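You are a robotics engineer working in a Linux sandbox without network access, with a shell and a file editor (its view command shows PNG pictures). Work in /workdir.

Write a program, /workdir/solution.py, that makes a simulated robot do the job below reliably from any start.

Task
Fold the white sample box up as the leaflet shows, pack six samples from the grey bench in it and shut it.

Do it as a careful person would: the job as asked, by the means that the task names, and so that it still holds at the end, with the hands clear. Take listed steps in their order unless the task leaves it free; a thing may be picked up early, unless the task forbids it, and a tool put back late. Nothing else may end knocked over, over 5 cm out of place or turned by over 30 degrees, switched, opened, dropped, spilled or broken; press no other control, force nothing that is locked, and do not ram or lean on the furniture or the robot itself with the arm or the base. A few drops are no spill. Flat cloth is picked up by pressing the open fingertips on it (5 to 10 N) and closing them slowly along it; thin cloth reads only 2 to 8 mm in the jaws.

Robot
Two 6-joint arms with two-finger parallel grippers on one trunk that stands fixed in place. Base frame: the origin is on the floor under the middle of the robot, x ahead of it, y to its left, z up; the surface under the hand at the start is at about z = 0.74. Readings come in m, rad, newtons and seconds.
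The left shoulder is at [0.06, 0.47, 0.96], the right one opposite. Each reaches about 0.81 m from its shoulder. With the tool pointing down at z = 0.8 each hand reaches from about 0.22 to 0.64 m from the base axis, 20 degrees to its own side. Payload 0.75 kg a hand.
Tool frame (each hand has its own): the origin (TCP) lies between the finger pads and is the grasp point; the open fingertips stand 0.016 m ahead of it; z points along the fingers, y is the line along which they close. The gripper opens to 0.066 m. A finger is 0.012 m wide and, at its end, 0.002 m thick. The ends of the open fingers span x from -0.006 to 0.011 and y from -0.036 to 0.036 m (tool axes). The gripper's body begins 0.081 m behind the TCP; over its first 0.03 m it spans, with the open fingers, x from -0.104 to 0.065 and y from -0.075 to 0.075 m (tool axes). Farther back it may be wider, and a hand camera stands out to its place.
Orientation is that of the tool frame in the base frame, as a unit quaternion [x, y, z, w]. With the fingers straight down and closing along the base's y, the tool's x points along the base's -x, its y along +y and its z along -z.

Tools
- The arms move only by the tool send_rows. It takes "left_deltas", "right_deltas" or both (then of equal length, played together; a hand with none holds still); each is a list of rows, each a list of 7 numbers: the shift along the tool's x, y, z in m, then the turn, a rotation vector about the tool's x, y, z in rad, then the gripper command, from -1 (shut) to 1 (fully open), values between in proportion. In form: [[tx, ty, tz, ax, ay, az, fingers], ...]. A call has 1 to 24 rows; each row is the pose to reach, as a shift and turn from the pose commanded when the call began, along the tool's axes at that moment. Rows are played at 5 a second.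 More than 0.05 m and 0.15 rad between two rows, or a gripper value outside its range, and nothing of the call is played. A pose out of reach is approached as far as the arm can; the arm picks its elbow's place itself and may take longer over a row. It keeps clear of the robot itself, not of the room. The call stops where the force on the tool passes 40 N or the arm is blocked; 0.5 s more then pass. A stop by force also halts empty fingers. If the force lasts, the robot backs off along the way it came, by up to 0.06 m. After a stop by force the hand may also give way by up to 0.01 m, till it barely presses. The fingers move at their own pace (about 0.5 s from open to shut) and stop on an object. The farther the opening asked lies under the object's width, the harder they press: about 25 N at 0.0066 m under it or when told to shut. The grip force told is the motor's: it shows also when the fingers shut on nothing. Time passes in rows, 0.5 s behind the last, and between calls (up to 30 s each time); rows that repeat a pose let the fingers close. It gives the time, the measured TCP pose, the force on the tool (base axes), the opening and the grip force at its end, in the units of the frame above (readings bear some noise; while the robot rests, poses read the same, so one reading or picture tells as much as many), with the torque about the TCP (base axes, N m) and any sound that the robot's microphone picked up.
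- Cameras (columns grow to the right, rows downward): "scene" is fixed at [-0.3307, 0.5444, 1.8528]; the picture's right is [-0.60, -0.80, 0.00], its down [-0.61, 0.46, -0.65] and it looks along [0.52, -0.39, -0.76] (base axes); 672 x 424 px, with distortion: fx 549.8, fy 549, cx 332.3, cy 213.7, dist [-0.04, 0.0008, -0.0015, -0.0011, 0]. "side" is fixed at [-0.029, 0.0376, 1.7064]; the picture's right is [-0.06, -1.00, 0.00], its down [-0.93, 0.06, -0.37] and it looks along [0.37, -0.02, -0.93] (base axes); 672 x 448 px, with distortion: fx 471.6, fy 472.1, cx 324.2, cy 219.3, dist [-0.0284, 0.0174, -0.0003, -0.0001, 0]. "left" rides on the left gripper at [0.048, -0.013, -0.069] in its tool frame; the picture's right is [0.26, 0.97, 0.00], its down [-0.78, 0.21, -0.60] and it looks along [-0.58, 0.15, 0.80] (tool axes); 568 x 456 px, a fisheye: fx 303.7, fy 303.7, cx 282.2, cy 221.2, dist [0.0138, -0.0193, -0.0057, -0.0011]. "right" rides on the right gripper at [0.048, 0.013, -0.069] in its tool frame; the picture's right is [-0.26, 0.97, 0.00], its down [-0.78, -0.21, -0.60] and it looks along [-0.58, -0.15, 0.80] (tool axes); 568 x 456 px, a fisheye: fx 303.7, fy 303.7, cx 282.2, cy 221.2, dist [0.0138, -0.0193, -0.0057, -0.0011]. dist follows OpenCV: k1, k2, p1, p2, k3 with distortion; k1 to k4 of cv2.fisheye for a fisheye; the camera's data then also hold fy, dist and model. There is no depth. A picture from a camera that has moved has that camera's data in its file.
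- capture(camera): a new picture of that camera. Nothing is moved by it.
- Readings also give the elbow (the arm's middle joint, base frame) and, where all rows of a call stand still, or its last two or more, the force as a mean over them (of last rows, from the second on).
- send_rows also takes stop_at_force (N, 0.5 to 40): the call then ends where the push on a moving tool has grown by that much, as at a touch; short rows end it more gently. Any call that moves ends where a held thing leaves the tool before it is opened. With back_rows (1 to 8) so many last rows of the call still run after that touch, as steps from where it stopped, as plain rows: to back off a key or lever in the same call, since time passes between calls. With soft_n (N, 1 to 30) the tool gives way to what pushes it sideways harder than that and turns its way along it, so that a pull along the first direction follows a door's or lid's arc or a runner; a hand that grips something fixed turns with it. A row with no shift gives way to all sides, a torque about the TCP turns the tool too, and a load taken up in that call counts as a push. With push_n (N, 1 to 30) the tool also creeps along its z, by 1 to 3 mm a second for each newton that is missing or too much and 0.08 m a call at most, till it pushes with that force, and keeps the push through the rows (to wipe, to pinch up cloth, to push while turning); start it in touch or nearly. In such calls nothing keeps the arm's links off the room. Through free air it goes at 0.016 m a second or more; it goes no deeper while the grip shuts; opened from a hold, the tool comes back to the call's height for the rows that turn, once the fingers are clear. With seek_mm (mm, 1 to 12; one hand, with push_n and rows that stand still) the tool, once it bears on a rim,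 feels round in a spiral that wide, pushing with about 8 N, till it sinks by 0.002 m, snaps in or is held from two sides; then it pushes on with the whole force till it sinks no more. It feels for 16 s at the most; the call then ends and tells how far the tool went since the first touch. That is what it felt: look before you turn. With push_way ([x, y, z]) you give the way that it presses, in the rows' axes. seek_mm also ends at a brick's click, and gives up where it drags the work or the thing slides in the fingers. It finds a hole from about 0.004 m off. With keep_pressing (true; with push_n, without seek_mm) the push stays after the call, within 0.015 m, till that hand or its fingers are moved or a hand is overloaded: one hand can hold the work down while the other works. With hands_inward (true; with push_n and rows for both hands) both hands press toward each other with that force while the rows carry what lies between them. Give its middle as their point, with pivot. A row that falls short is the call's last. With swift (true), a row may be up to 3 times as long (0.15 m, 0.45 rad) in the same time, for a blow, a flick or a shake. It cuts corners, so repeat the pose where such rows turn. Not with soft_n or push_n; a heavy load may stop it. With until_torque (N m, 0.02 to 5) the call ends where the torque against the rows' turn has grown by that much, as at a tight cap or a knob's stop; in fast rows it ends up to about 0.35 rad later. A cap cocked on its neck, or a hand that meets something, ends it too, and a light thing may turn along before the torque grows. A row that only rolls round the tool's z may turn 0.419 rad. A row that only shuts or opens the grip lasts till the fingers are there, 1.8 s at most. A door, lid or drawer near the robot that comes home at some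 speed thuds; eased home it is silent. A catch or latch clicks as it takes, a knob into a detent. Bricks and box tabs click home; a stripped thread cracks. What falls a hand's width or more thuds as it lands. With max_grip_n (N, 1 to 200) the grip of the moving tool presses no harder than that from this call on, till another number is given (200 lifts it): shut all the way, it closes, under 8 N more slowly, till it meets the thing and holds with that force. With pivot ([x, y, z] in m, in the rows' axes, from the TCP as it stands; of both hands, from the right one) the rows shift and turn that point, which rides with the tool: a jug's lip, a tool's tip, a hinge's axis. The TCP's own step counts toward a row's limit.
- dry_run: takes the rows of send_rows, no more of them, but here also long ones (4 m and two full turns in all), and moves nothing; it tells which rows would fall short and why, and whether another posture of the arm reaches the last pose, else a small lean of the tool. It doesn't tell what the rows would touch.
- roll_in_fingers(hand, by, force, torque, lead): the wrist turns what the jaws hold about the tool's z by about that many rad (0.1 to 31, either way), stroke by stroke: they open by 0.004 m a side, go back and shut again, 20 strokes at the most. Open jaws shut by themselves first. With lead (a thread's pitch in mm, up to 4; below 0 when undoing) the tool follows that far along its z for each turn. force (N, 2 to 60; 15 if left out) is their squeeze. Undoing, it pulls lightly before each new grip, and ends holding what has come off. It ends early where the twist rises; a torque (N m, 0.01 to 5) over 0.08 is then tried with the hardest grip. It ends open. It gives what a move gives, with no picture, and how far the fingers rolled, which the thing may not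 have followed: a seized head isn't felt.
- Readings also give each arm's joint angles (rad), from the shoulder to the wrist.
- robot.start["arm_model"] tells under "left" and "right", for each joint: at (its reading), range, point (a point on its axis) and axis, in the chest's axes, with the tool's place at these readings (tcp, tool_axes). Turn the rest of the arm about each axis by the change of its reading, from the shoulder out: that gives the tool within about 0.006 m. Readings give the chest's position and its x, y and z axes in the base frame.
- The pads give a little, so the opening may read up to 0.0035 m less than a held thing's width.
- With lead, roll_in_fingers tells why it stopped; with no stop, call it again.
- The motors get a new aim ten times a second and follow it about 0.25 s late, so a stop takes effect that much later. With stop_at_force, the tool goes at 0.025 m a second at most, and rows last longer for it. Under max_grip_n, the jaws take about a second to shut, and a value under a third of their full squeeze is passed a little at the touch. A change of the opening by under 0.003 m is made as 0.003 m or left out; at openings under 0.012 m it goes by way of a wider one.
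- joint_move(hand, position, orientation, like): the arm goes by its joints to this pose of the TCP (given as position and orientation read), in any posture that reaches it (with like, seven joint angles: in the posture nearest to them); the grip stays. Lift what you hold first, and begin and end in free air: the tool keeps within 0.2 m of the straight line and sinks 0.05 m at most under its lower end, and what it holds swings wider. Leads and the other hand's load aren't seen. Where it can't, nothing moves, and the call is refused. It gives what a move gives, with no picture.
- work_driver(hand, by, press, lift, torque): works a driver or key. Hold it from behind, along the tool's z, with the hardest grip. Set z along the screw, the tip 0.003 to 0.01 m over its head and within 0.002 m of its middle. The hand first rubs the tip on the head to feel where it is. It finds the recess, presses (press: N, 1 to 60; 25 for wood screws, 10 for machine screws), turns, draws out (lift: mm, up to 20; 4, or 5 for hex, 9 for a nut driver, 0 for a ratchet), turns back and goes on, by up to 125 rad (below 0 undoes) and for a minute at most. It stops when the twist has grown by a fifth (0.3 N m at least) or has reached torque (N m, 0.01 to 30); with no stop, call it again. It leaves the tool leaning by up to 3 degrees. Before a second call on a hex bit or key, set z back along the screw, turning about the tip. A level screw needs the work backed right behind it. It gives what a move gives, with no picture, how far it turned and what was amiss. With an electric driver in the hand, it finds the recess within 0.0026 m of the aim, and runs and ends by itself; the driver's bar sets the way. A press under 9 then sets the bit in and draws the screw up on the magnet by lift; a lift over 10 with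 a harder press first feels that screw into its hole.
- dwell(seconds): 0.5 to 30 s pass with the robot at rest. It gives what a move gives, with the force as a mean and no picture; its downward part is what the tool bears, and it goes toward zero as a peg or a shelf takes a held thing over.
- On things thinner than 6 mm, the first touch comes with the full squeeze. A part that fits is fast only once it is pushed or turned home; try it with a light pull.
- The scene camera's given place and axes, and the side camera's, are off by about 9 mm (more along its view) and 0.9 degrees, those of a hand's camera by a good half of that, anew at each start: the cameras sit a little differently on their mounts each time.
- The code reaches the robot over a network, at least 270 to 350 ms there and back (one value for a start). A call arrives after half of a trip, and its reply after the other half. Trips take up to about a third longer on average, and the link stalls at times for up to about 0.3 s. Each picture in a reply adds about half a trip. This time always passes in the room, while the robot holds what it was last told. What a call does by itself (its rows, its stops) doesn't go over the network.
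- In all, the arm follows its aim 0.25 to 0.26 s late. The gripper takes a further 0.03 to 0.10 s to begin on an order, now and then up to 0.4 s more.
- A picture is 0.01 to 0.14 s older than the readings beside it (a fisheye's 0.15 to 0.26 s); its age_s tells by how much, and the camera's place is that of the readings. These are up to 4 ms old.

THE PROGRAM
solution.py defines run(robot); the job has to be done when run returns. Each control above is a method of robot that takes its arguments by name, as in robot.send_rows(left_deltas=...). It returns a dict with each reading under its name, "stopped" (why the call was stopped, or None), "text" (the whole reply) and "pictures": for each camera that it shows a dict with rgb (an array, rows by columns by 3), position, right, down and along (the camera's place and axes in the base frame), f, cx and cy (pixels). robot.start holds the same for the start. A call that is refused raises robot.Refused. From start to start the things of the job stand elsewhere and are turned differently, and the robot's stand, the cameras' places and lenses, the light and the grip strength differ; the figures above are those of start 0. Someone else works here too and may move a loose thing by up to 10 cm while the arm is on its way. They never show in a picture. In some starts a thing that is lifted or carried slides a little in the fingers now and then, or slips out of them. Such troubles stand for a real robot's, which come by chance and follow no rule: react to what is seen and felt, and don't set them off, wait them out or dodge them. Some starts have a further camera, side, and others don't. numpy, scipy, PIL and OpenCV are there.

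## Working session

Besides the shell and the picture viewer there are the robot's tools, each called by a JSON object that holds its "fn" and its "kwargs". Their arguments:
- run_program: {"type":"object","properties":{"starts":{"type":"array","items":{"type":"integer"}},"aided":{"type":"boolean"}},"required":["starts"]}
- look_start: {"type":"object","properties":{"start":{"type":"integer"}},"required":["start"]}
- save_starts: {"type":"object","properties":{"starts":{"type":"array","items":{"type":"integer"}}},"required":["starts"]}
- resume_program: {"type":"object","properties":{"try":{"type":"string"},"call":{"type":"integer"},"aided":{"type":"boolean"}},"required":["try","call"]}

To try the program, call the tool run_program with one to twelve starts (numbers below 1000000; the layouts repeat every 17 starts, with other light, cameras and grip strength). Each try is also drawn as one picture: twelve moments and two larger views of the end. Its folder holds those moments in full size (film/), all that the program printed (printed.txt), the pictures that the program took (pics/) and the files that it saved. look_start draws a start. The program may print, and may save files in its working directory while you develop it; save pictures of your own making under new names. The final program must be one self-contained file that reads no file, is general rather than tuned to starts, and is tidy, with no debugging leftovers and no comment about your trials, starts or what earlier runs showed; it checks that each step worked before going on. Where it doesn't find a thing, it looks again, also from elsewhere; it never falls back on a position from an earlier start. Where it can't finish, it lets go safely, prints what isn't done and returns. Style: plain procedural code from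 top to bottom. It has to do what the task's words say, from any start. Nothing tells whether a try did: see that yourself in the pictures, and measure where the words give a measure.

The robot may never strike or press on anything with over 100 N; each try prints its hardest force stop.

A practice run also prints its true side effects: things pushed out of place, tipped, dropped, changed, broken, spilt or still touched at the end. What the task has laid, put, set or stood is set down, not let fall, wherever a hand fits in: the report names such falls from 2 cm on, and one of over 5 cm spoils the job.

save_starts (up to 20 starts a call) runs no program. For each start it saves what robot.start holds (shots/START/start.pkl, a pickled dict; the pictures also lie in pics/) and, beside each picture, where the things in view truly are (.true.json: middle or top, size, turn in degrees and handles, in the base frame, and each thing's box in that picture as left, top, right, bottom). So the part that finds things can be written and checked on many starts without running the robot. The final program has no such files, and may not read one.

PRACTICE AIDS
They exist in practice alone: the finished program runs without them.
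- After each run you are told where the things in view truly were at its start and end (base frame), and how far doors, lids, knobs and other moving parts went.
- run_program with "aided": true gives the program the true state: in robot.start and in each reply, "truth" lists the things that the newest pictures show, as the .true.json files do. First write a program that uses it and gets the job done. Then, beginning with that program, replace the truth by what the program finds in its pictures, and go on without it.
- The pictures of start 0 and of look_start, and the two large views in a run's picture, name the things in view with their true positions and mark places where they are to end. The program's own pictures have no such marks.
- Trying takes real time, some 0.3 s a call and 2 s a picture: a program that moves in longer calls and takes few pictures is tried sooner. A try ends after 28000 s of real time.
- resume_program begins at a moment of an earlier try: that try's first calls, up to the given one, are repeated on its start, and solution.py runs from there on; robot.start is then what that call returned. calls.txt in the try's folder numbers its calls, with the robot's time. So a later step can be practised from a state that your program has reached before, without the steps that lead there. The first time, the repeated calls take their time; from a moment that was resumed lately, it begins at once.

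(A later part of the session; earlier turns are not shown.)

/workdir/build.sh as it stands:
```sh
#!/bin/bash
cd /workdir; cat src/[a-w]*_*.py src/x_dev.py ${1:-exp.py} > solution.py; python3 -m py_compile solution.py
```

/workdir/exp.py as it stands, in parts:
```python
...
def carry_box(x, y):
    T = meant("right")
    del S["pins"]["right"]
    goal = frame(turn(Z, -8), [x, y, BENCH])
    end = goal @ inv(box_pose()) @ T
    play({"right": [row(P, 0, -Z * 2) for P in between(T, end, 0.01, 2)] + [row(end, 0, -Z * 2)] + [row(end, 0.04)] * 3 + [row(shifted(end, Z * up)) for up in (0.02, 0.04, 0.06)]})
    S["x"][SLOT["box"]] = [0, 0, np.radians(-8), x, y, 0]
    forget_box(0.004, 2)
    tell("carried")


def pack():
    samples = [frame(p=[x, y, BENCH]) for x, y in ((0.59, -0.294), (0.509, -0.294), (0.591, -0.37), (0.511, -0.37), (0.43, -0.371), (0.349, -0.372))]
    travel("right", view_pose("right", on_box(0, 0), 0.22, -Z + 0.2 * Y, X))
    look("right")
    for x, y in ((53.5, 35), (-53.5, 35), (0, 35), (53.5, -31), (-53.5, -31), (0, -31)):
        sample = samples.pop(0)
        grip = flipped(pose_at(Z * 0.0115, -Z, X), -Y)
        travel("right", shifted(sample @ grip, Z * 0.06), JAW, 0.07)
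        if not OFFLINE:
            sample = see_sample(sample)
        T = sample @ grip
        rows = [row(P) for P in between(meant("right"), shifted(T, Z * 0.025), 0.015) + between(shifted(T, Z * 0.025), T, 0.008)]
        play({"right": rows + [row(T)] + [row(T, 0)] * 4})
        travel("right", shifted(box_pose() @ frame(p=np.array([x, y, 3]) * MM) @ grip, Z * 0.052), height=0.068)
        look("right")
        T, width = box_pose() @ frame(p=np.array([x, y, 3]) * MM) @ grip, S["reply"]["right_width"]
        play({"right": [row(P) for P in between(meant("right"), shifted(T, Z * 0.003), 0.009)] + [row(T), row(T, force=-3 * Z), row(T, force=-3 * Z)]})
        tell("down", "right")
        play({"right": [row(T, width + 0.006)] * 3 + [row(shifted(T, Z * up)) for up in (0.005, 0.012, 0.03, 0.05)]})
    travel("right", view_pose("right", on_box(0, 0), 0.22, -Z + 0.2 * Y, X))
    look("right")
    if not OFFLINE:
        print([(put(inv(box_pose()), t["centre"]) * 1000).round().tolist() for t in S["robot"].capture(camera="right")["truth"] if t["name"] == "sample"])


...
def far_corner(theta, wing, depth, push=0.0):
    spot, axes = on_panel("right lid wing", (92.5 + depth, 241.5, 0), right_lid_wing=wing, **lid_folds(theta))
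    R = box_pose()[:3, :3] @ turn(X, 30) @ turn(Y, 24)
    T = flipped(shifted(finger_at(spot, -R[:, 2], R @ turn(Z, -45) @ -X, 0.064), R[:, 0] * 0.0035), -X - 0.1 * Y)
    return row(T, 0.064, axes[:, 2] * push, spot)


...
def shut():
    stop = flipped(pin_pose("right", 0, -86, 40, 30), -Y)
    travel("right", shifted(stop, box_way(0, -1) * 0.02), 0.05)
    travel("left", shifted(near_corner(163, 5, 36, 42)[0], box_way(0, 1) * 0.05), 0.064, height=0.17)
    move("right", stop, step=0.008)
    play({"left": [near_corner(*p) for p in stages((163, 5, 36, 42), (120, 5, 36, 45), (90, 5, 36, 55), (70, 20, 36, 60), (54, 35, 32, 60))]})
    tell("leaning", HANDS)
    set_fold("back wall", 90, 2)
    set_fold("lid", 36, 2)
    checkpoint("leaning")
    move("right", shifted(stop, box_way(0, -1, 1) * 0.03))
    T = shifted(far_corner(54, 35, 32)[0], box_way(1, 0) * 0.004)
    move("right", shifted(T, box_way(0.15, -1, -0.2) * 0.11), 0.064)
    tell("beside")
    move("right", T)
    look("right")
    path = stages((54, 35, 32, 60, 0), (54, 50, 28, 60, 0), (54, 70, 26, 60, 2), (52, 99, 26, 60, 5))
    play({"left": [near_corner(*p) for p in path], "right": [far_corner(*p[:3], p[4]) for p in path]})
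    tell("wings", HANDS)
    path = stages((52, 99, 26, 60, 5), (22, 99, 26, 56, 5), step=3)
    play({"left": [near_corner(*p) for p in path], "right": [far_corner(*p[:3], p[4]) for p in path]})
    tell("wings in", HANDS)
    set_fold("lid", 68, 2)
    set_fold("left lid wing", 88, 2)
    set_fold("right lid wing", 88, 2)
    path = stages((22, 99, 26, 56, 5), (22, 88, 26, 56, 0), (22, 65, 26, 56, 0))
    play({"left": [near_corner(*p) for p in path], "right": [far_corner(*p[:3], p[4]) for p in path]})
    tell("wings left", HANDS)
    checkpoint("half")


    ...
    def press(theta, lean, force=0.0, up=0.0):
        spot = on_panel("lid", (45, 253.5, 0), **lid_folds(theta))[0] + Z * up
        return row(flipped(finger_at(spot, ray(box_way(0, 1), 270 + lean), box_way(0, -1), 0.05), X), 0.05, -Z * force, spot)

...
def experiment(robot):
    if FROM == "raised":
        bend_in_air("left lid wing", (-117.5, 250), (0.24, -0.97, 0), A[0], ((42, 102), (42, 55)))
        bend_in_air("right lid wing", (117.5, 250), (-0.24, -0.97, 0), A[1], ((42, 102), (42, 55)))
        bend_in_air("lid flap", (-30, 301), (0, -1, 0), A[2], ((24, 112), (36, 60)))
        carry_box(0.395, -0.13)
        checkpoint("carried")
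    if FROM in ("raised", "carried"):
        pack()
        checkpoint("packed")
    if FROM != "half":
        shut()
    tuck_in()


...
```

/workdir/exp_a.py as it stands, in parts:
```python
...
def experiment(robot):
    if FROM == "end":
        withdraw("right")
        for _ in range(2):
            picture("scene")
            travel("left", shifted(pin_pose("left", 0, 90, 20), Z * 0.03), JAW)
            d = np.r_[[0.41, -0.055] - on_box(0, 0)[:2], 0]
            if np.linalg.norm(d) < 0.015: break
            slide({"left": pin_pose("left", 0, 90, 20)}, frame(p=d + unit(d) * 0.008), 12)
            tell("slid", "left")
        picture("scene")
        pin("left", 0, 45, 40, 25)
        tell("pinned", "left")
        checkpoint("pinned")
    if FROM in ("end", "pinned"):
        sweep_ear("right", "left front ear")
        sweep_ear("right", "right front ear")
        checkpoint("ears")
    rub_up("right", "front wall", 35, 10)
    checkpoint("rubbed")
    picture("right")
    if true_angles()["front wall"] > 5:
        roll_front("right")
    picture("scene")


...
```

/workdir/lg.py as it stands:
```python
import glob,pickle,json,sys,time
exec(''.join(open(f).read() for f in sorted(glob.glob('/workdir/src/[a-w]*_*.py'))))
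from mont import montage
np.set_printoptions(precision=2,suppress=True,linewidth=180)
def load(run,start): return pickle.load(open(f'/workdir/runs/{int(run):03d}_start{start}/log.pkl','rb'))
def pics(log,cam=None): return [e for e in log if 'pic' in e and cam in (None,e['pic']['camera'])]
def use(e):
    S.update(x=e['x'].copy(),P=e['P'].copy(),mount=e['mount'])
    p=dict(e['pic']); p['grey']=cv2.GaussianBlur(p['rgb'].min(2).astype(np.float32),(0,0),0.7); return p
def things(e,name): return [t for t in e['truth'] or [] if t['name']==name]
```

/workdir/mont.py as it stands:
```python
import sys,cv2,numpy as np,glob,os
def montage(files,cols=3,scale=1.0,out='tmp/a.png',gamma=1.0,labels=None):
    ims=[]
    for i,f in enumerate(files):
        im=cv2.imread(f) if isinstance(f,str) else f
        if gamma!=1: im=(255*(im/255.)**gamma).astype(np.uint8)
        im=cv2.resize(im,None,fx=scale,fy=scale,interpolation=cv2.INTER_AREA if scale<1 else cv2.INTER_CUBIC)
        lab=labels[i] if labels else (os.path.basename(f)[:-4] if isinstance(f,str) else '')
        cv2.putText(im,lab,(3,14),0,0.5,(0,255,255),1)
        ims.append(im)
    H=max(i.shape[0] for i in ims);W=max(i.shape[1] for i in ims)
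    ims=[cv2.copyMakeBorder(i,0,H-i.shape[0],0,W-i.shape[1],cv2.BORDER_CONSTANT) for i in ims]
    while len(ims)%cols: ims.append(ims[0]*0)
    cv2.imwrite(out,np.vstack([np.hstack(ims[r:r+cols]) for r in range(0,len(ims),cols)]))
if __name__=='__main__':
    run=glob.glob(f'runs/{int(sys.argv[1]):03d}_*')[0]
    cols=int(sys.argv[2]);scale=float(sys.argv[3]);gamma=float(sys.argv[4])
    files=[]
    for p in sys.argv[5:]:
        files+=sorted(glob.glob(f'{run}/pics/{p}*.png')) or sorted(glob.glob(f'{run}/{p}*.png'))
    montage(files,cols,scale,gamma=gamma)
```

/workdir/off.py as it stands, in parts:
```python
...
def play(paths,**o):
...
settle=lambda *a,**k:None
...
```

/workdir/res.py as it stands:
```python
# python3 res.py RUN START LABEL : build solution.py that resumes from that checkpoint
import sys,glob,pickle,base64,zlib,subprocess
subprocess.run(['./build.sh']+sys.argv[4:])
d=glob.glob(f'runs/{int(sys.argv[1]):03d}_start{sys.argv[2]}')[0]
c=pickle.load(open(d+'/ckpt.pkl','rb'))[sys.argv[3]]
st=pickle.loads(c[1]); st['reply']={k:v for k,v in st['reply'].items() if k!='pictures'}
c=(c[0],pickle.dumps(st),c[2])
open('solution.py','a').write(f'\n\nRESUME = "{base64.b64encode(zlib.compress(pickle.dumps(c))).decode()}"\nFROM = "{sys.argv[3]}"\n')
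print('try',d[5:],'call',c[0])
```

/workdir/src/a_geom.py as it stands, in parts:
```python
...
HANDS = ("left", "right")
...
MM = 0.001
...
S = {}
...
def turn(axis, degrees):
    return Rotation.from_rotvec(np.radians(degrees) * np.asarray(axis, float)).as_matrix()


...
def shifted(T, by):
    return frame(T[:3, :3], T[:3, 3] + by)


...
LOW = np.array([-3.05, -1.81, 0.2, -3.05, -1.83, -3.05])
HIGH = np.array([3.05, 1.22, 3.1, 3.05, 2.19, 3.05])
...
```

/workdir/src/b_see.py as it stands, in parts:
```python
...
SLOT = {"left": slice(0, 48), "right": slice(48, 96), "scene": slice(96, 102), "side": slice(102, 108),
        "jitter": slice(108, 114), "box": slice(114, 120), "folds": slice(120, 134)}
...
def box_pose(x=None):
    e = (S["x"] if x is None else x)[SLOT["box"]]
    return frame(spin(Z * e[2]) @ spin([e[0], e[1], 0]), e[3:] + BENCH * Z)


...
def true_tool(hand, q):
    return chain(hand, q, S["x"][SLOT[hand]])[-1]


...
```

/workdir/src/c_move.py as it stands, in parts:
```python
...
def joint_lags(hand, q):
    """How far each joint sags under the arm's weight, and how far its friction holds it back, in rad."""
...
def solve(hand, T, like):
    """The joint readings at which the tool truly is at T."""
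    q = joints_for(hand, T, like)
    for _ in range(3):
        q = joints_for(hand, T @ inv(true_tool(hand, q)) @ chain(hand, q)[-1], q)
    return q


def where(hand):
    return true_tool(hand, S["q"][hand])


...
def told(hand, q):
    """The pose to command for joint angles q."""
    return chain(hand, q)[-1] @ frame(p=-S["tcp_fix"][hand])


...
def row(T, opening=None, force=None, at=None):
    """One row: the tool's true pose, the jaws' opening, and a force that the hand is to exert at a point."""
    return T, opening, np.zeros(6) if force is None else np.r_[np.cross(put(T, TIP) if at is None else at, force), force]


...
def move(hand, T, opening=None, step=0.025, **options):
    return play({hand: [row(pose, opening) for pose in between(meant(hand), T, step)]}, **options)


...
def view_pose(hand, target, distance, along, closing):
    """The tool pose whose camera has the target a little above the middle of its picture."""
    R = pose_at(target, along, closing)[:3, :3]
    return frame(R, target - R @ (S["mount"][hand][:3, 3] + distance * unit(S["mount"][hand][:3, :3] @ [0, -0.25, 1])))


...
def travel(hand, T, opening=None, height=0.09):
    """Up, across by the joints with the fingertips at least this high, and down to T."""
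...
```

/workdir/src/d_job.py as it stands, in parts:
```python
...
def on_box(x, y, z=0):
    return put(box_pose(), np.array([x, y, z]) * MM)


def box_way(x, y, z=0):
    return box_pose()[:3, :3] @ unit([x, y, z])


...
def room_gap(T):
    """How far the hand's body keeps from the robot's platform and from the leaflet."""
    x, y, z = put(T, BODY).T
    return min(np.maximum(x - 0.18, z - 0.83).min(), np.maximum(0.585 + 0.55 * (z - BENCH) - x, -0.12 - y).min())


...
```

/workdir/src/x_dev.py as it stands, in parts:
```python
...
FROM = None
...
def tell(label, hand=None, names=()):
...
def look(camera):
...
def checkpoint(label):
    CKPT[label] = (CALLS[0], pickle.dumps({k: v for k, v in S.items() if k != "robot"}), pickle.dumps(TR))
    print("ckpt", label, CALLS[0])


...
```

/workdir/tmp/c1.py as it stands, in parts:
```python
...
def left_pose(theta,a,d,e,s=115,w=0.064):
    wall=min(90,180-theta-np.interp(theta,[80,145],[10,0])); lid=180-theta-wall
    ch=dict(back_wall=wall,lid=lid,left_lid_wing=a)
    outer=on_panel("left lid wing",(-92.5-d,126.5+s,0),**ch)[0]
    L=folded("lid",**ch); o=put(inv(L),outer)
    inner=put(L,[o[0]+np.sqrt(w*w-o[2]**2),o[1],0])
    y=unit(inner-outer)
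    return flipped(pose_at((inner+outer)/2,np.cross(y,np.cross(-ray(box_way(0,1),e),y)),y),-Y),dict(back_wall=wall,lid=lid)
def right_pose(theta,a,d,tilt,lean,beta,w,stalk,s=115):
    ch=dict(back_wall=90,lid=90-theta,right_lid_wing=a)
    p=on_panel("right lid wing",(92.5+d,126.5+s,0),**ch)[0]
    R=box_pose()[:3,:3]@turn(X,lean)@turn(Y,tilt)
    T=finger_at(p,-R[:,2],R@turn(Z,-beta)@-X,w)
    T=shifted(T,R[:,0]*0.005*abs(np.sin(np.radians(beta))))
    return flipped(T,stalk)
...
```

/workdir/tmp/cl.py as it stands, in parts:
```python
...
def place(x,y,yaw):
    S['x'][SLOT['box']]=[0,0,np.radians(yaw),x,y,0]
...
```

{"fn": "resume_program", "kwargs": {"try": "058_start7", "call": 260, "aided": true}}

```text
start 7: the program crashed; ended at 761 s after 63 calls; force stops 1, the hardest at 40 N; side effects: none; picture: runs/059_start7/film.png
truly, at the start (base frame, m): white sample box middle [0.389, 0.145, 0.741], turned 8.0 degrees; sample middle [0.488, -0.149, 0.749], turned -88.0 degrees; white sample box inside top [0.389, 0.146, 0.743], turned 8.0 degrees; sample middle [0.519, -0.224, 0.749], turned -82.0 degrees; sample middle [0.422, -0.239, 0.749], turned -78.0 degrees; sample middle [0.321, -0.248, 0.749], turned -67.0 degrees; sample middle [0.405, -0.112, 0.749], turned -96.0 degrees; sample middle [0.318, -0.102, 0.749], turned -119.0 degrees; white sample box front wall middle [0.403, 0.041, 0.741], turned to -0.0 degrees (shut 90.0, open 0.0); white sample box left front ear middle [0.285, 0.023, 0.741], turned to -0.0 degrees (shut 90.0, open 0.0); white sample box wall top middle [0.406, 0.016, 0.741], turned to -0.0 degrees (shut 90.0, open 0.0); white sample box inner wall middle [0.41, -0.01, 0.741], turned to 0.0 degrees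 (shut 90.0, open 0.0); white sample box left side middle [0.271, 0.129, 0.741], turned to 0.0 degrees (shut 90.0, open 0.0); white sample box right front ear middle [0.521, 0.054, 0.741], turned to -0.0 degrees (shut 90.0, open 0.0); white sample box back wall middle [0.375, 0.248, 0.741], turned to -0.0 degrees (shut 90.0, open 0.0); white sample box right side middle [0.507, 0.16, 0.741], turned to 0.0 degrees (shut 90.0, open 0.0)
truly, at the end (base frame, m): white sample box middle [0.385, -0.126, 0.741], turned -7.0 degrees; sample middle [0.386, -0.087, 0.752], turned 173.0 degrees; white sample box inside top [0.385, -0.124, 0.743], turned -7.0 degrees; sample middle [0.433, -0.163, 0.752], turned 172.0 degrees; sample middle [0.323, -0.149, 0.752], turned 173.0 degrees; sample middle [0.378, -0.159, 0.752], turned 174.0 degrees; sample middle [0.441, -0.097, 0.752], turned 171.0 degrees; sample middle [0.325, -0.084, 0.752], turned 175.0 degrees; white sample box inner wall middle [0.375, -0.2, 0.764], turned to 89.7 degrees (shut 90.0, open 0.0); white sample box front wall middle [0.374, -0.207, 0.764], turned to 89.3 degrees (shut 90.0, open 0.0); white sample box wall top middle [0.375, -0.204, 0.787], turned to 89.4 degrees (shut 90.0, open 0.0); white sample box left front ear middle [0.307, -0.195, 0.764], turned to 89.6 degrees (shut 90.0, open 0.0); white sample box left side middle [0.289, -0.113, 0.764], turned to 89.1 degrees (shut 90.0, open 0.0); white sample box right side middle [0.481, -0.138, 0.764], turned to 89.3 degrees (shut 90.0, open 0.0); white sample box lid flap middle [0.417, 0.12, 0.868], turned to 56.0 degrees (shut 90.0, open 0.0); white sample box left back ear middle [0.325, -0.038, 0.764], turned to 88.3 degrees (shut 90.0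, open 0.0)
truly, parts that move: white sample box front wall turns from 90 (shut) to 0 (open) degrees: -0 at the start, -0 to 90.4 on the way, 89.3 at the end; white sample box left front ear turns from 90 (shut) to 0 (open) degrees: -0 at the start, -0 to 89.6 on the way, 89.6 at the end; white sample box wall top turns from 90 (shut) to 0 (open) degrees: -0 at the start, -0 to 90.9 on the way, 89.4 at the end; white sample box inner wall turns from 90 (shut) to 0 (open) degrees: 0 at the start, 0 to 89.8 on the way, 89.7 at the end; white sample box left side turns from 90 (shut) to 0 (open) degrees: 0 at the start, 0 to 90.2 on the way, 89.1 at the end; white sample box right front ear turns from 90 (shut) to 0 (open) degrees: -0 at the start, -0 to 89.8 on the way, 89.6 at the end; white sample box back wall turns from 90 (shut) to 0 (open) degrees: -0 at the start, -0 to 34.2 on the way, 33.5 at the end; white sample box right side turns from 90 (shut) to 0 (open) degrees: 0 at the start, 0 to 89.3 on the way, 89.3 at the end
 wt=91 iw=90 rs=89 rbe?=88 rfe?=90 |l -117,223,95 lag 0.1,1.1,-0.4 w1.8 g33 F-5,5,6
614s bent: box 415,-49,4 bw=42 llw=100 |l -88,192,131 lag -0.5,1.3,-1.5 w1.8 g33 F-5,4,0
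618s rest: box 416,-49,4 bw=35 llw=50 |l -115,222,168 lag -1.2,-0.4,-1.2 w24.8 g0 F4,-6,-3
628s gripped: box 416,-49,3  |l 118,220,99 lag 0.7,1.1,-0.3 w1.8 g33 F-0,2,3
633s bent: box 416,-48,3 bw=42 rlw=101 |l 88,191,132 lag 0.3,2.2,-1.2 w1.8 g33 F11,-5,-2
637s rest: box 416,-48,3 rlw=50 |l 113,219,169 lag -1.0,-1.5,-2.0 w24.8 g0 F-2,-0,-5
645s gripped: box 416,-48,3 bw=35 |l -30,263,128 lag -0.1,1.5,-0.0 w1.8 g33 F-3,4,2
650s bent: box 416,-48,3 bw=25 lf=110 |l -29,248,97 lag 0.5,1.2,-0.0 w1.8 g33 F-8,11,2
655s rest: box 416,-47,3 bw=35 lf=56 |l -29,236,188 lag 0.9,2.2,-1.1 w24.8 g0 F1,2,-4
659s carried: box 395,-126,-7 wt=89
ckpt carried 279
   look right err 0,-0,-0.2 bw32/35
677s down: box 395,-126,-7  |r 52,34,12 lag -1.6,-0.7,-2.2 w44.9 g33 F2,2,5
694s down: box 394,-126,-7  |r -56,35,13 lag -2.0,-0.4,-1.6 w44.9 g33 F0,1,6
711s down: box 389,-125,-7 bw=34 |r -2,36,13 lag -2.0,0.7,-1.4 w44.9 g34 F-2,-2,5
728s down: box 389,-125,-7  |r 51,-32,12 lag -2.5,-0.6,-2.2 w44.9 g33 F1,2,5
744s down: box 389,-125,-7  |r -53,-32,14 lag 0.1,-0.8,-0.9 w45.1 g33 F0,-1,6
760s down: box 385,-126,-7  |r -0,-31,14 lag -0.1,-0.3,-0.0 w44.9 g33 F-1,-2,8
   ## stopped in row 2 (right hand): the force on the tool passed its limit at 40 N (the readings are from after the stop); the commanded pose is now the measured one
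761s STOP: box 385,-126,-7  |l -48,304,197 lag 0.8,-2.0,7.7 w24.8 g0 F-0,0,1 |r -1,-32,12 lag -1.1,-1.0,-52.7 w50.8 g0 F3,4,-3
ckpt end 323
Traceback (most recent call last):
  File "solution.py", line 1237, in run
    experiment(robot)
    ~~~~~~~~~~^^^^^^^
  File "solution.py", line 1500, in experiment
    pack()
    ~~~~^^
  File "solution.py", line 1389, in pack
    play({"right": [row(T, width + 0.006)] * 3 + [row(shifted(T, Z * up)) for up in (0.005, 0.012, 0.03, 0.05)]})
    ~~~~^^^^^^^^^^^^^^^^^^^^^^^^^^^^^^^^^^^^^^^^^^^^^^^^^^^^^^^^^^^^^^^^^^^^^^^^^^^^^^^^^^^^^^^^^^^^^^^^^^^^^^^^^
  File "solution.py", line 616, in play
    reply = note(S["robot"].send_rows(**rows, **options))
  File "solution.py", line 1147, in note
    raise RuntimeError("stop")
RuntimeError: stop
```

```bash
cd /workdir
python3 - <<'E'
s=open('exp.py').read()
s=s.replace('''    if FROM != "half":
''','''    if FROM == "end":
        S["goal"]["right"] = S["q"]["right"]
        S["aim"] = {h: told(h, S["q"][h] - joint_lags(h, S["q"][h])[0]) for h in HANDS}
        S["adrift"] = set(HANDS)
        move("right", shifted(where("right"), Z * 0.06), step=0.01)
        travel("right", view_pose("right", on_box(0, 0), 0.22, -Z + 0.2 * Y, X))
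        look("right")
        checkpoint("packed")
    if FROM != "half":
''')
open('exp.py','w').write(s)
E
python3 res.py 59 7 end
```

```text
try 059_start7 call 323
```

{"fn": "resume_program", "kwargs": {"try": "059_start7", "call": 323, "aided": true}}

```text
start 7: the program ran to its end; ended at 850 s after 33 calls; force stops 1, the hardest at 40 N; side effects: none; picture: runs/060_start7/film.png
truly, at the start (base frame, m): white sample box middle [0.389, 0.145, 0.741], turned 8.0 degrees; sample middle [0.488, -0.149, 0.749], turned -88.0 degrees; white sample box inside top [0.389, 0.146, 0.743], turned 8.0 degrees; sample middle [0.519, -0.224, 0.749], turned -82.0 degrees; sample middle [0.422, -0.239, 0.749], turned -78.0 degrees; sample middle [0.321, -0.248, 0.749], turned -67.0 degrees; sample middle [0.405, -0.112, 0.749], turned -96.0 degrees; sample middle [0.318, -0.102, 0.749], turned -119.0 degrees; white sample box front wall middle [0.403, 0.041, 0.741], turned to -0.0 degrees (shut 90.0, open 0.0); white sample box left front ear middle [0.285, 0.023, 0.741], turned to -0.0 degrees (shut 90.0, open 0.0); white sample box wall top middle [0.406, 0.016, 0.741], turned to -0.0 degrees (shut 90.0, open 0.0); white sample box inner wall middle [0.41, -0.01, 0.741], turned to 0.0 degrees (shut 90.0, open 0.0); white sample box left side middle [0.271, 0.129, 0.741], turned to 0.0 degrees (shut 90.0, open 0.0); white sample box right front ear middle [0.521, 0.054, 0.741], turned to -0.0 degrees (shut 90.0, open 0.0); white sample box back wall middle [0.375, 0.248, 0.741], turned to -0.0 degrees (shut 90.0, open 0.0); white sample box right side middle [0.507, 0.16, 0.741], turned to 0.0 degrees (shut 90.0, open 0.0)
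truly, at the end (base frame, m): white sample box middle [0.349, -0.199, 0.741], turned 45.0 degrees; sample middle [0.322, -0.174, 0.752], turned -133.0 degrees; white sample box inside top [0.348, -0.198, 0.743], turned 45.0 degrees; sample middle [0.412, -0.18, 0.752], turned -134.0 degrees; sample middle [0.333, -0.263, 0.752], turned -135.0 degrees; sample middle [0.376, -0.224, 0.752], turned -133.0 degrees; sample middle [0.362, -0.134, 0.752], turned -135.0 degrees; sample middle [0.28, -0.22, 0.752], turned -133.0 degrees; white sample box lid flap middle [0.275, -0.126, 0.939], turned to 56.3 degrees (shut 90.0, open 0.0); white sample box left lid wing middle [0.198, -0.201, 0.855], turned to 30.9 degrees (shut 90.0, open 0.0); white sample box left front ear middle [0.357, -0.303, 0.764], turned to 89.6 degrees (shut 90.0, open 0.0); white sample box wall top middle [0.405, -0.254, 0.787], turned to 89.4 degrees (shut 90.0, open 0.0); white sample box left side middle [0.281, -0.268, 0.764], turned to 89.1 degrees (shut 90.0, open 0.0); white sample box inner wall middle [0.402, -0.252, 0.764], turned to 89.7 degrees (shut 90.0, open 0.0); white sample box front wall middle [0.407, -0.257, 0.764], turned to 89.3 degrees (shut 90.0, open 0.0); white sample box lid middle [0.267, -0.118, 0.852], turned to 38.0 degrees (shut 90.0, open 0.0)
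truly, parts that move: white sample box front wall turns from 90 (shut) to 0 (open) degrees: -0 at the start, -0 to 90 on the way, 89.3 at the end; white sample box left front ear turns from 90 (shut) to 0 (open) degrees: -0 at the start, -0 to 89.6 on the way, 89.6 at the end; white sample box wall top turns from 90 (shut) to 0 (open) degrees: -0 at the start, -0 to 90.9 on the way, 89.4 at the end; white sample box inner wall turns from 90 (shut) to 0 (open) degrees: 0 at the start, 0 to 89.8 on the way, 89.7 at the end; white sample box left side turns from 90 (shut) to 0 (open) degrees: 0 at the start, 0 to 90.2 on the way, 89.1 at the end; white sample box right front ear turns from 90 (shut) to 0 (open) degrees: -0 at the start, -0 to -0 on the way, -0 at the end; white sample box back wall turns from 90 (shut) to 0 (open) degrees: -0 at the start, -0 to 90.8 on the way, 49 at the end; white sample box right side turns from 90 (shut) to 0 (open) degrees: 0 at the start, 0 to 89.5 on the way, 89.5 at the end
ckpt packed 328
788s leaning: box 384,-127,-7 ls=89 fw=89 bw=90 lfe=90 lbe?=88 wt=89 iw=90 rs?=89 l=35 rbe?=88 llw=50 rlw?=50 rfe?=90 lf=56 |l -90,10,135 lag -1.2,0.3,-0.8 w63.7 g0 F-7,12,1 |r 0,-87,32 lag 0.2,-1.2,-0.8 w50.8 g0 F-4,-3,3
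ckpt leaning 336
792s beside: box 384,-127,-7 bw=91 lbe=90
799s wings: box 342,-144,42 rlw=44 lf=47 |l -55,2,136 lag 5.7,-0.3,4.9 w63.7 g0 F-8,14,3 |r 68,7,140 lag -4.7,1.0,0.3 w63.5 g0 F21,5,-1
802s wings in: box 321,-156,52 l=62 llw=26 rlw=26 lf=28 |l -53,-36,104 lag 8.4,-6.5,24.7 w63.5 g0 F-4,-4,13 |r 71,-23,84 lag -1.1,-3.5,0.2 w62.8 g0 F9,1,1
804s wings left: box 320,-156,52 l=69 llw=15 rlw=15 lf=44 |l -68,-29,85 lag 7.4,0.1,4.4 w63.5 g0 F2,-5,-1 |r 85,-17,87 lag -1.9,1.1,0.3 w63.9 g0 F-15,-4,2
ckpt half 343
812s on lid: box 320,-156,52 lf=52 |l -68,-29,85 lag 6.9,0.2,4.8 w63.7 g0 F2,-4,-1 |r 46,-59,95 lag 1.2,0.3,1.2 w54.7 g0 F2,0,4
818s backed: box 330,-173,55 bw=90 rlw=18 lf=82 |l -19,87,41 lag 0.7,1.2,4.0 w50.1 g1 F-4,15,10 |r 49,-66,94 lag 3.6,-6.6,0.0 w54.5 g0 F-3,-4,3
822s tuck: box 336,-184,52 bw=62 l=40 rlw=33 lf=56 |l -19,86,36 lag 1.3,0.5,-0.5 w49.9 g0 F-3,8,3 |r 38,-32,89 lag -7.1,18.6,3.9 w32.2 g0 F1,1,3
824s tuck in: box 336,-184,52  |l -19,86,36 lag 1.3,0.2,-0.5 w49.9 g0 F-2,6,4 |r 37,-36,64 lag -8.3,19.7,5.6 w32.2 g0 F3,2,3
ckpt in 350
828s shut: box 349,-199,45 bw=49 l=38 |l -19,86,36 lag 1.3,-0.3,-0.3 w49.9 g0 F-1,5,3 |r 42,-73,46 lag -2.6,-2.3,-4.5 w50.1 g0 F-3,-2,13
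830s let go: box 349,-199,45  |l -19,85,36 lag 1.2,-0.6,-0.3 w49.9 g0 F-3,5,2 |r 44,-70,108 lag -0.8,0.9,-2.3 w50.1 g0 F1,1,-4
839s end: box 349,-199,45 llw=31
850s later: box 349,-199,45 
ckpt end 356
```

```bash
cd /workdir && ls runs/060_start7/film runs/060_start7/pics; tail -36 runs/060_start7/calls.txt | cut -c1-100
```

```text
runs/060_start7/film:
00_597s.png
01_633s.png
02_633s.png
03_666s.png
04_704s.png
05_704s.png
06_744s.png
07_744s.png
08_787s.png
09_830s.png
10_830s.png
11_850s.png

runs/060_start7/pics:
382_right.json
382_right.png
395_right.json
395_right.png
321 757.4 s capture
322 760.2 s send_rows
323 761.3 s send_rows
324 763.5 s send_rows
325 764.8 s send_rows
326 765.8 s joint_move
327 767.2 s send_rows
328 767.6 s capture
329 770.7 s send_rows
330 771.8 s send_rows
331 772.8 s joint_move
332 778.5 s send_rows
333 779.9 s send_rows
334 781.4 s send_rows
335 787.1 s send_rows
336 788.3 s send_rows
337 789.5 s send_rows
338 792.2 s send_rows
339 794.0 s send_rows
340 794.4 s capture
341 799.0 s send_rows
342 802.0 s send_rows
343 804.5 s send_rows
344 810.3 s send_rows
345 812.0 s send_rows
346 813.2 s send_rows
347 816.6 s send_rows
348 818.2 s send_rows
349 821.9 s send_rows
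350 824.1 s send_rows
351 828.0 s send_rows
352 829.9 s send_rows
353 831.2 s send_rows
354 836.4 s send_rows
355 839.2 s send_rows
356 850.0 s dwell
```

View /workdir/runs/060_start7/film.png

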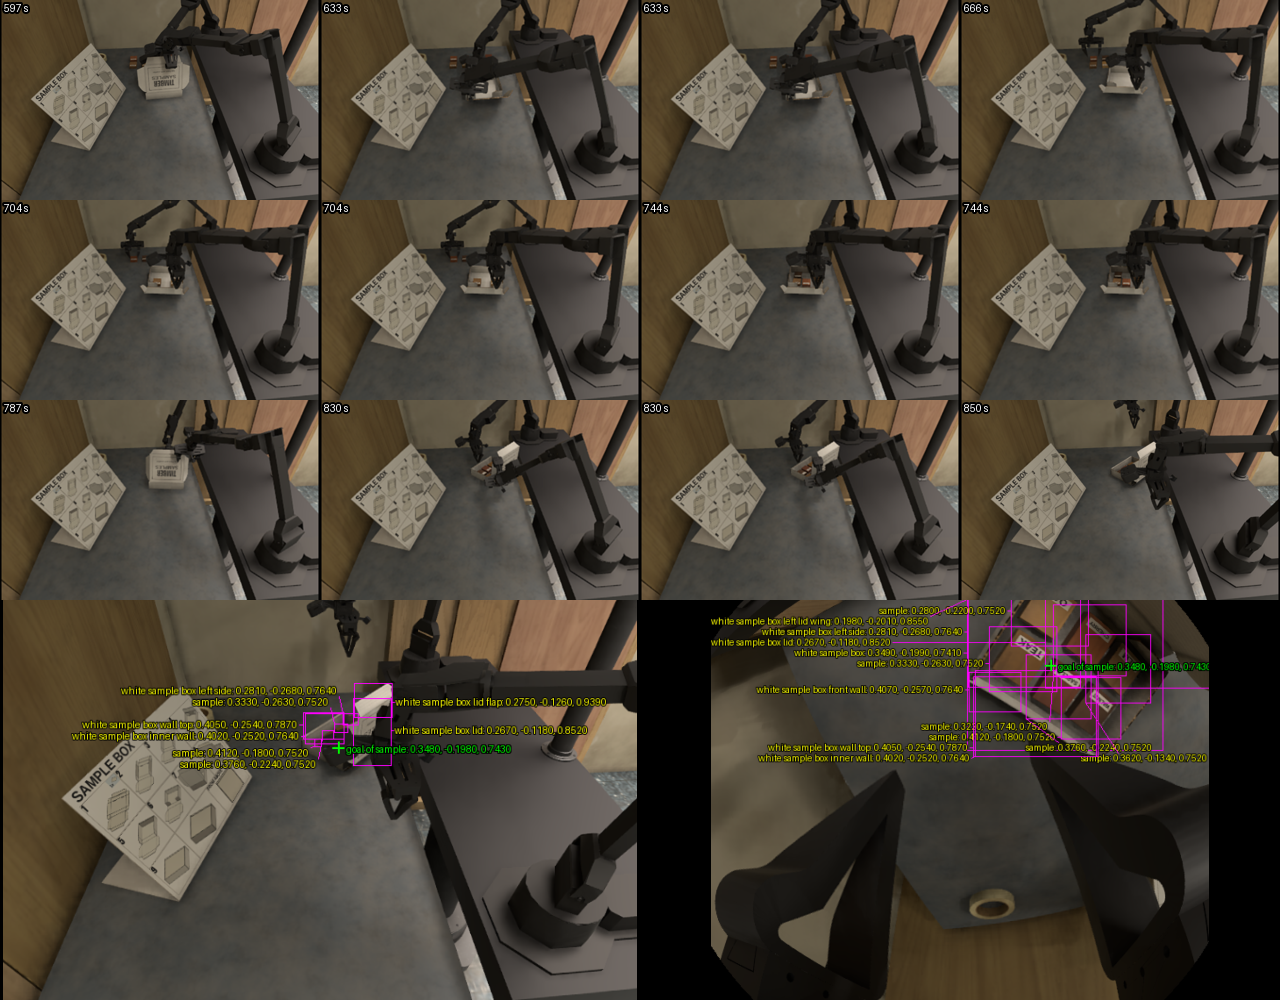

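```bash
cd /workdir && cat > tmp/q.py <<'E'
import sys; sys.path.insert(0,'/workdir')
from lg import *
L=load(sys.argv[1],sys.argv[2])
for i,e in enumerate(L):
    if 'r' in e:
        t={x['name'][17:]:x for x in e['r'].get('truth',[]) if x['name'].startswith('white')}
        if '' in t: print(i,round(e['r']['clock'],1),t['']['centre'],t['']['yaw'],t['']['tilt'],{k:round(v['now']) for k,v in t.items() if 'lid' in k})
    else: print(i,'pic',e['x'][SLOT['box']])
E
python3 tmp/q.py 60 7 | sed -n '10,22p'
```

```text
9 779.9 [0.385, -0.126, 0.741] -7.0 0 {'left lid wing': 50, 'lid flap': 56, 'lid': 0}
10 781.4 [0.385, -0.126, 0.741] -7.0 0 {'left lid wing': 50, 'lid flap': 56}
11 787.1 [0.384, -0.127, 0.741] -7.0 0 {'left lid wing': 50, 'lid flap': 56, 'lid': 27}
12 788.3 [0.384, -0.127, 0.741] -7.0 0 {'left lid wing': 50, 'lid flap': 56, 'lid': 35}
13 789.5 [0.384, -0.127, 0.741] -7.0 0 {'left lid wing': 50, 'lid flap': 56, 'lid': 35}
14 792.2 [0.384, -0.127, 0.741] -7.0 0 {'left lid wing': 50, 'lid flap': 56, 'lid': 35, 'right lid wing': 50}
15 794.0 [0.381, -0.121, 0.741] 10.0 0 {'left lid wing': 50, 'right lid wing': 44, 'lid': 33, 'lid flap': 53}
16 pic [-0.   -0.    0.17  0.38 -0.12  0.  ]
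17 799.0 [0.342, -0.144, 0.741] 42.0 0 {'lid': 35, 'lid flap': 47, 'right lid wing': 44, 'left lid wing': 50}
18 802.0 [0.321, -0.156, 0.741] 52.0 0 {'lid': 62, 'lid flap': 28, 'right lid wing': 26, 'left lid wing': 26}
19 804.5 [0.32, -0.156, 0.741] 52.0 0 {'lid': 69, 'lid flap': 44, 'left lid wing': 15, 'right lid wing': 15}
20 810.3 [0.32, -0.156, 0.741] 52.0 0 {'lid': 68, 'lid flap': 44, 'left lid wing': 15, 'right lid wing': 15}
21 812.0 [0.32, -0.156, 0.741] 52.0 0 {'lid': 68, 'lid flap': 52, 'left lid wing': 16}
```

```bash
cd /workdir
cat > tmp/c3.py <<'E'
__name__='x'
exec(open('/workdir/tmp/c1.py').read())
def marg(h,T):
    q=solve(h,T,None); j=np.minimum(q-LOW,HIGH-q)
    return min(j.min()-20*np.linalg.norm(true_tool(h,q)[:3,3]-T[:3,3]),abs(q[4])-0.1,room_gap(T)*10)
for bx in (0.39,0.41):
 for by in (-0.13,-0.16,-0.19):
  for yaw in (0,-15,-30,-45):
    place(bx,by,yaw)
    L=max((min(marg('left',left_pose(*st)[0]) for st in ((160,5,36,42),(120,5,36,45),(90,5,36,55),(70,20,36,60),(52,40,30,e1),(52,99,26,e1),(35,99,26,(e1+e2)/2),(22,99,26,e2))),e1,e2) for e1 in (45,55,65) for e2 in (50,58,66,74))
    out=[]
    for lean in (15,30):
      for sk in (1,-1):
        Ts=[right_pose(t,a,d,24,lean,45,0.064,sk*box_way(1,0.1)) for t,a,d in ((54,35,32),(52,99,26),(22,99,26))]
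        out.append((round(min(marg('right',T) for T in Ts+[shifted(Ts[0],Z*0.05)]),2),round(min(marg('right',T) for T in Ts+[shifted(Ts[0],box_way(1,0)*0.06)]),2),lean,sk))
    print(bx,by,yaw,'L %.2f %d %d'%L,'R',max(out))
E
python3 tmp/c3.py
```

```text
0.39 -0.13 0 L 0.31 65 58 R (np.float64(0.26), np.float64(-0.65), 30, -1)
0.39 -0.13 -15 L 0.34 65 66 R (np.float64(0.47), np.float64(0.2), 30, 1)
0.39 -0.13 -30 L 0.41 65 66 R (np.float64(0.64), np.float64(0.51), 30, 1)
0.39 -0.13 -45 L -0.04 65 74 R (np.float64(0.68), np.float64(0.6), 15, 1)
0.39 -0.16 0 L 0.26 55 50 R (np.float64(0.35), np.float64(-0.42), 30, -1)
0.39 -0.16 -15 L 0.30 65 58 R (np.float64(0.51), np.float64(0.27), 30, 1)
0.39 -0.16 -30 L 0.35 65 58 R (np.float64(0.68), np.float64(0.53), 30, 1)
0.39 -0.16 -45 L -0.32 65 74 R (np.float64(0.72), np.float64(0.62), 15, 1)
0.39 -0.19 0 L 0.11 55 50 R (np.float64(0.4), np.float64(-0.22), 30, -1)
0.39 -0.19 -15 L 0.23 55 50 R (np.float64(0.54), np.float64(0.32), 30, 1)
0.39 -0.19 -30 L 0.25 55 50 R (np.float64(0.7), np.float64(0.55), 30, 1)
0.39 -0.19 -45 L -0.61 65 74 R (np.float64(0.74), np.float64(0.64), 15, 1)
0.41 -0.13 0 L 0.28 65 58 R (np.float64(-0.13), np.float64(-1.02), 30, -1)
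0.41 -0.13 -15 L 0.31 65 66 R (np.float64(0.38), np.float64(-0.15), 30, 1)
0.41 -0.13 -30 L 0.37 65 66 R (np.float64(0.58), np.float64(0.43), 30, 1)
0.41 -0.13 -45 L -0.41 65 74 R (np.float64(0.67), np.float64(0.66), 30, 1)
0.41 -0.16 0 L 0.23 55 50 R (np.float64(0.22), np.float64(-0.79), 30, -1)
0.41 -0.16 -15 L 0.26 65 58 R (np.float64(0.43), np.float64(0.07), 30, 1)
0.41 -0.16 -30 L 0.32 65 50 R (np.float64(0.61), np.float64(0.46), 30, 1)
0.41 -0.16 -45 L -0.67 65 74 R (np.float64(0.7), np.float64(0.68), 30, 1)
0.41 -0.19 0 L 0.07 55 50 R (np.float64(0.31), np.float64(-0.6), 30, -1)
0.41 -0.19 -15 L 0.19 55 50 R (np.float64(0.47), np.float64(0.18), 30, 1)
0.41 -0.19 -30 L 0.21 55 50 R (np.float64(0.64), np.float64(0.48), 30, 1)
0.41 -0.19 -45 L -0.96 65 74 R (np.float64(0.73), np.float64(0.69), 30, 1)
```

```bash
cd /workdir && python3 - <<'E'
s=open('exp.py').read()
s=s.replace('turn(Z, -8)','turn(Z, -25)').replace('np.radians(-8)','np.radians(-25)').replace('carry_box(0.395, -0.13)','carry_box(0.40, -0.127)')
s=s.replace('R[:, 0] * 0.0035), -X - 0.1 * Y)','R[:, 0] * 0.0035), box_way(1, 0.1))')
s=s.replace('''    T = shifted(far_corner(54, 35, 32)[0], box_way(1, 0) * 0.004)
    move("right", shifted(T, box_way(0.15, -1, -0.2) * 0.11), 0.064)
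    tell("beside")
    move("right", T)
''','''    T = far_corner(54, 35, 32)[0]
    for way in ((60, -130, -20), (60, 0, 0)):
        move("right", shifted(T, box_pose()[:3, :3] @ way * MM), 0.064)
    tell("beside")
    move("right", T, step=0.012)
    tell("at wing")
''')
s=s.replace('(70, 20, 36, 60), (54, 35, 32, 60)','(70, 20, 36, 60), (54, 35, 32, 65)').replace('(54, 35, 32, 60, 0), (54, 50, 28, 60, 0), (54, 70, 26, 60, 2), (52, 99, 26, 60, 5)','(54, 35, 32, 65, 0), (54, 50, 28, 65, 0), (54, 70, 26, 65, 2), (52, 99, 26, 65, 5)')
s=s.replace('(52, 99, 26, 60, 5), (22, 99, 26, 56, 5)','(52, 99, 26, 65, 5), (22, 99, 26, 66, 5)').replace('(22, 99, 26, 56, 5), (22, 88, 26, 56, 0), (22, 65, 26, 56, 0)','(22, 99, 26, 66, 5), (22, 88, 26, 66, 0), (22, 65, 26, 66, 0)')
s=s.replace('((53.5, 35), (-53.5, 35), (0, 35), (53.5, -31), (-53.5, -31), (0, -31))','((56, 35), (-56, 35), (0, 35), (56, -31), (-56, -31), (0, -31))')
s=s.replace('Z * 0.0115, -Z, X','Z * 0.012, -Z, X')
s=s.replace('''        play({"right": rows + [row(T)] + [row(T, 0)] * 4})
        travel(''','''        play({"right": rows + [row(T)]})
        settle("right", T)
        tell("pick", "right")
        play({"right": [row(T, 0)] * 4})
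        travel(''')
s=s.replace('''0.009)] + [row(T), row(T, force=-3 * Z), row(T, force=-3 * Z)]})''','''0.009)] + [row(T), row(T)]})''')
s=s.replace('width + 0.006','width + 0.005')
s=s.replace('view_pose("right", on_box(0, 0), 0.22, -Z + 0.2 * Y, X)','view_pose("right", on_box(0, 0), 0.22, -Z + 0.2 * Y, box_way(1, 0))')
open('exp.py','w').write(s)
E
python3 off.py exp.py v -1 -1 -1 0.41 100 20 | cut -c1-120 | sed -n '17,22p;52,100p'; python3 res.py 58 7 raised
```

```text
 118 carried      slack 0.52r2 pitch 0.78r miss -0r bench 95r room 121r hands 205 box 49r fing 1r
 122 travel       slack 0.43r6 pitch 0.96r miss -0r bench 165r room 121r hands 179 box 119r fing 72r
 125 travel       slack 0.35r2 pitch 1.04r miss -0r bench 147r room 85r hands 179 box 129r fing 75r
 127 pick         slack 0.26r2 pitch 1.18r miss -0r bench 87r room 112r hands 384 box 92r fing 86r
 129 ..           slack 0.26r2 pitch 1.18r miss -0r bench 87r room 113r hands 397 box 92r fing 115r
 132 travel       slack 0.29r2 pitch 1.20r miss -0r bench 106r room 77r hands 181 box 83r fing 48r
 206 travel       slack 0.28r6 pitch 0.60r miss -0r bench 106r room 94r hands 211 box 99r fing 49r
 209 down         slack 0.28r6 pitch 0.85r miss -0r bench 90r room 128r hands 212 box 63r fing 23r
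 211 ..           slack 0.28r6 pitch 0.85r miss -0r bench 90r room 128r hands 211 box 63r fing 23r
 213 travel       slack 0.28r6 pitch 1.01r miss -0r bench 152r room 128r hands 179 box 124r fing 64r
 216 travel       slack 0.43r6 pitch 0.41r miss -0r bench 41r room 74r hands 179 box 81r fing 34r
 224 travel       slack 0.46l2 pitch 1.17l miss -0l bench 47l room 97l hands 342 box 63l fing 55l
 232 leaning      slack 0.50l2 pitch 0.44r miss -0l bench 41r room 77r hands 109 box 12l fing 1l
 241 beside       slack 0.37r2 pitch 0.44r miss -0r bench 52r room 63r hands 117 box 59r fing 34r
 243 at wing      slack 0.42r2 pitch 1.25r miss -0r bench 173r room 74r hands 117 box 44r fing 17r
 251 wings        slack 0.49l2 pitch 0.77l miss -0l bench 165r room 88r hands 91 box 30r fing 1l
 257 wings in     slack 0.39l2 pitch 0.55l miss -0l bench 106l room 54l hands 70 box 3l fing 1l
 262 wings left   slack 0.39l2 pitch 0.54l miss -0l bench 106l room 47l hands 78 box 37r fing 6r
 266 travel       slack 0.60r2 pitch 1.12r miss -0r bench 130r room 90r hands 40 box 55r fing 19r
 267 on lid       slack 0.75r2 pitch 1.05r miss -0r bench 169r room 170r hands 31 box 65r fing 33r
 268 ..           slack 0.48l2 pitch 0.60l miss -0l bench 131l room 69l hands 37 box 79l fing 34l
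 272 travel       slack 0.19l2 pitch 0.63l miss -0l bench 46l room 75l hands 47 box 100l fing 38l
 273 backed       slack 0.16l2 pitch 1.07l miss -0l bench 46l room 108l hands 70 box 84l fing 22l
 277 tuck         slack 0.76r2 pitch 0.45r miss -0r bench 127r room 157r hands 72 box 54r fing 12r
 279 tuck in      slack 0.84r2 pitch 0.39r miss -0r bench 88r room 151r hands 120 box 36r fing 1r
 283 shut         slack 0.63r2 pitch 0.38r miss -0r bench 94r room 145r hands 74 box 21r fing 2r
 285 let go       slack 0.64r2 pitch 1.02r miss -0r bench 123r room 145r hands 71 box 21r fing 7r
 286 ..           slack 0.22l2 pitch 1.10l miss -0l bench 64l room 117l hands 89 box 106l fing 47l
 291 travel       slack 0.30l2 pitch 1.15l miss -0l bench 100l room 129l hands 106 box 138l fing 85l
 294 travel       slack 0.76r2 pitch 1.18r miss -0r bench 183r room 160r hands 402 box 80r fing 36r
try 058_start7 call 260
```

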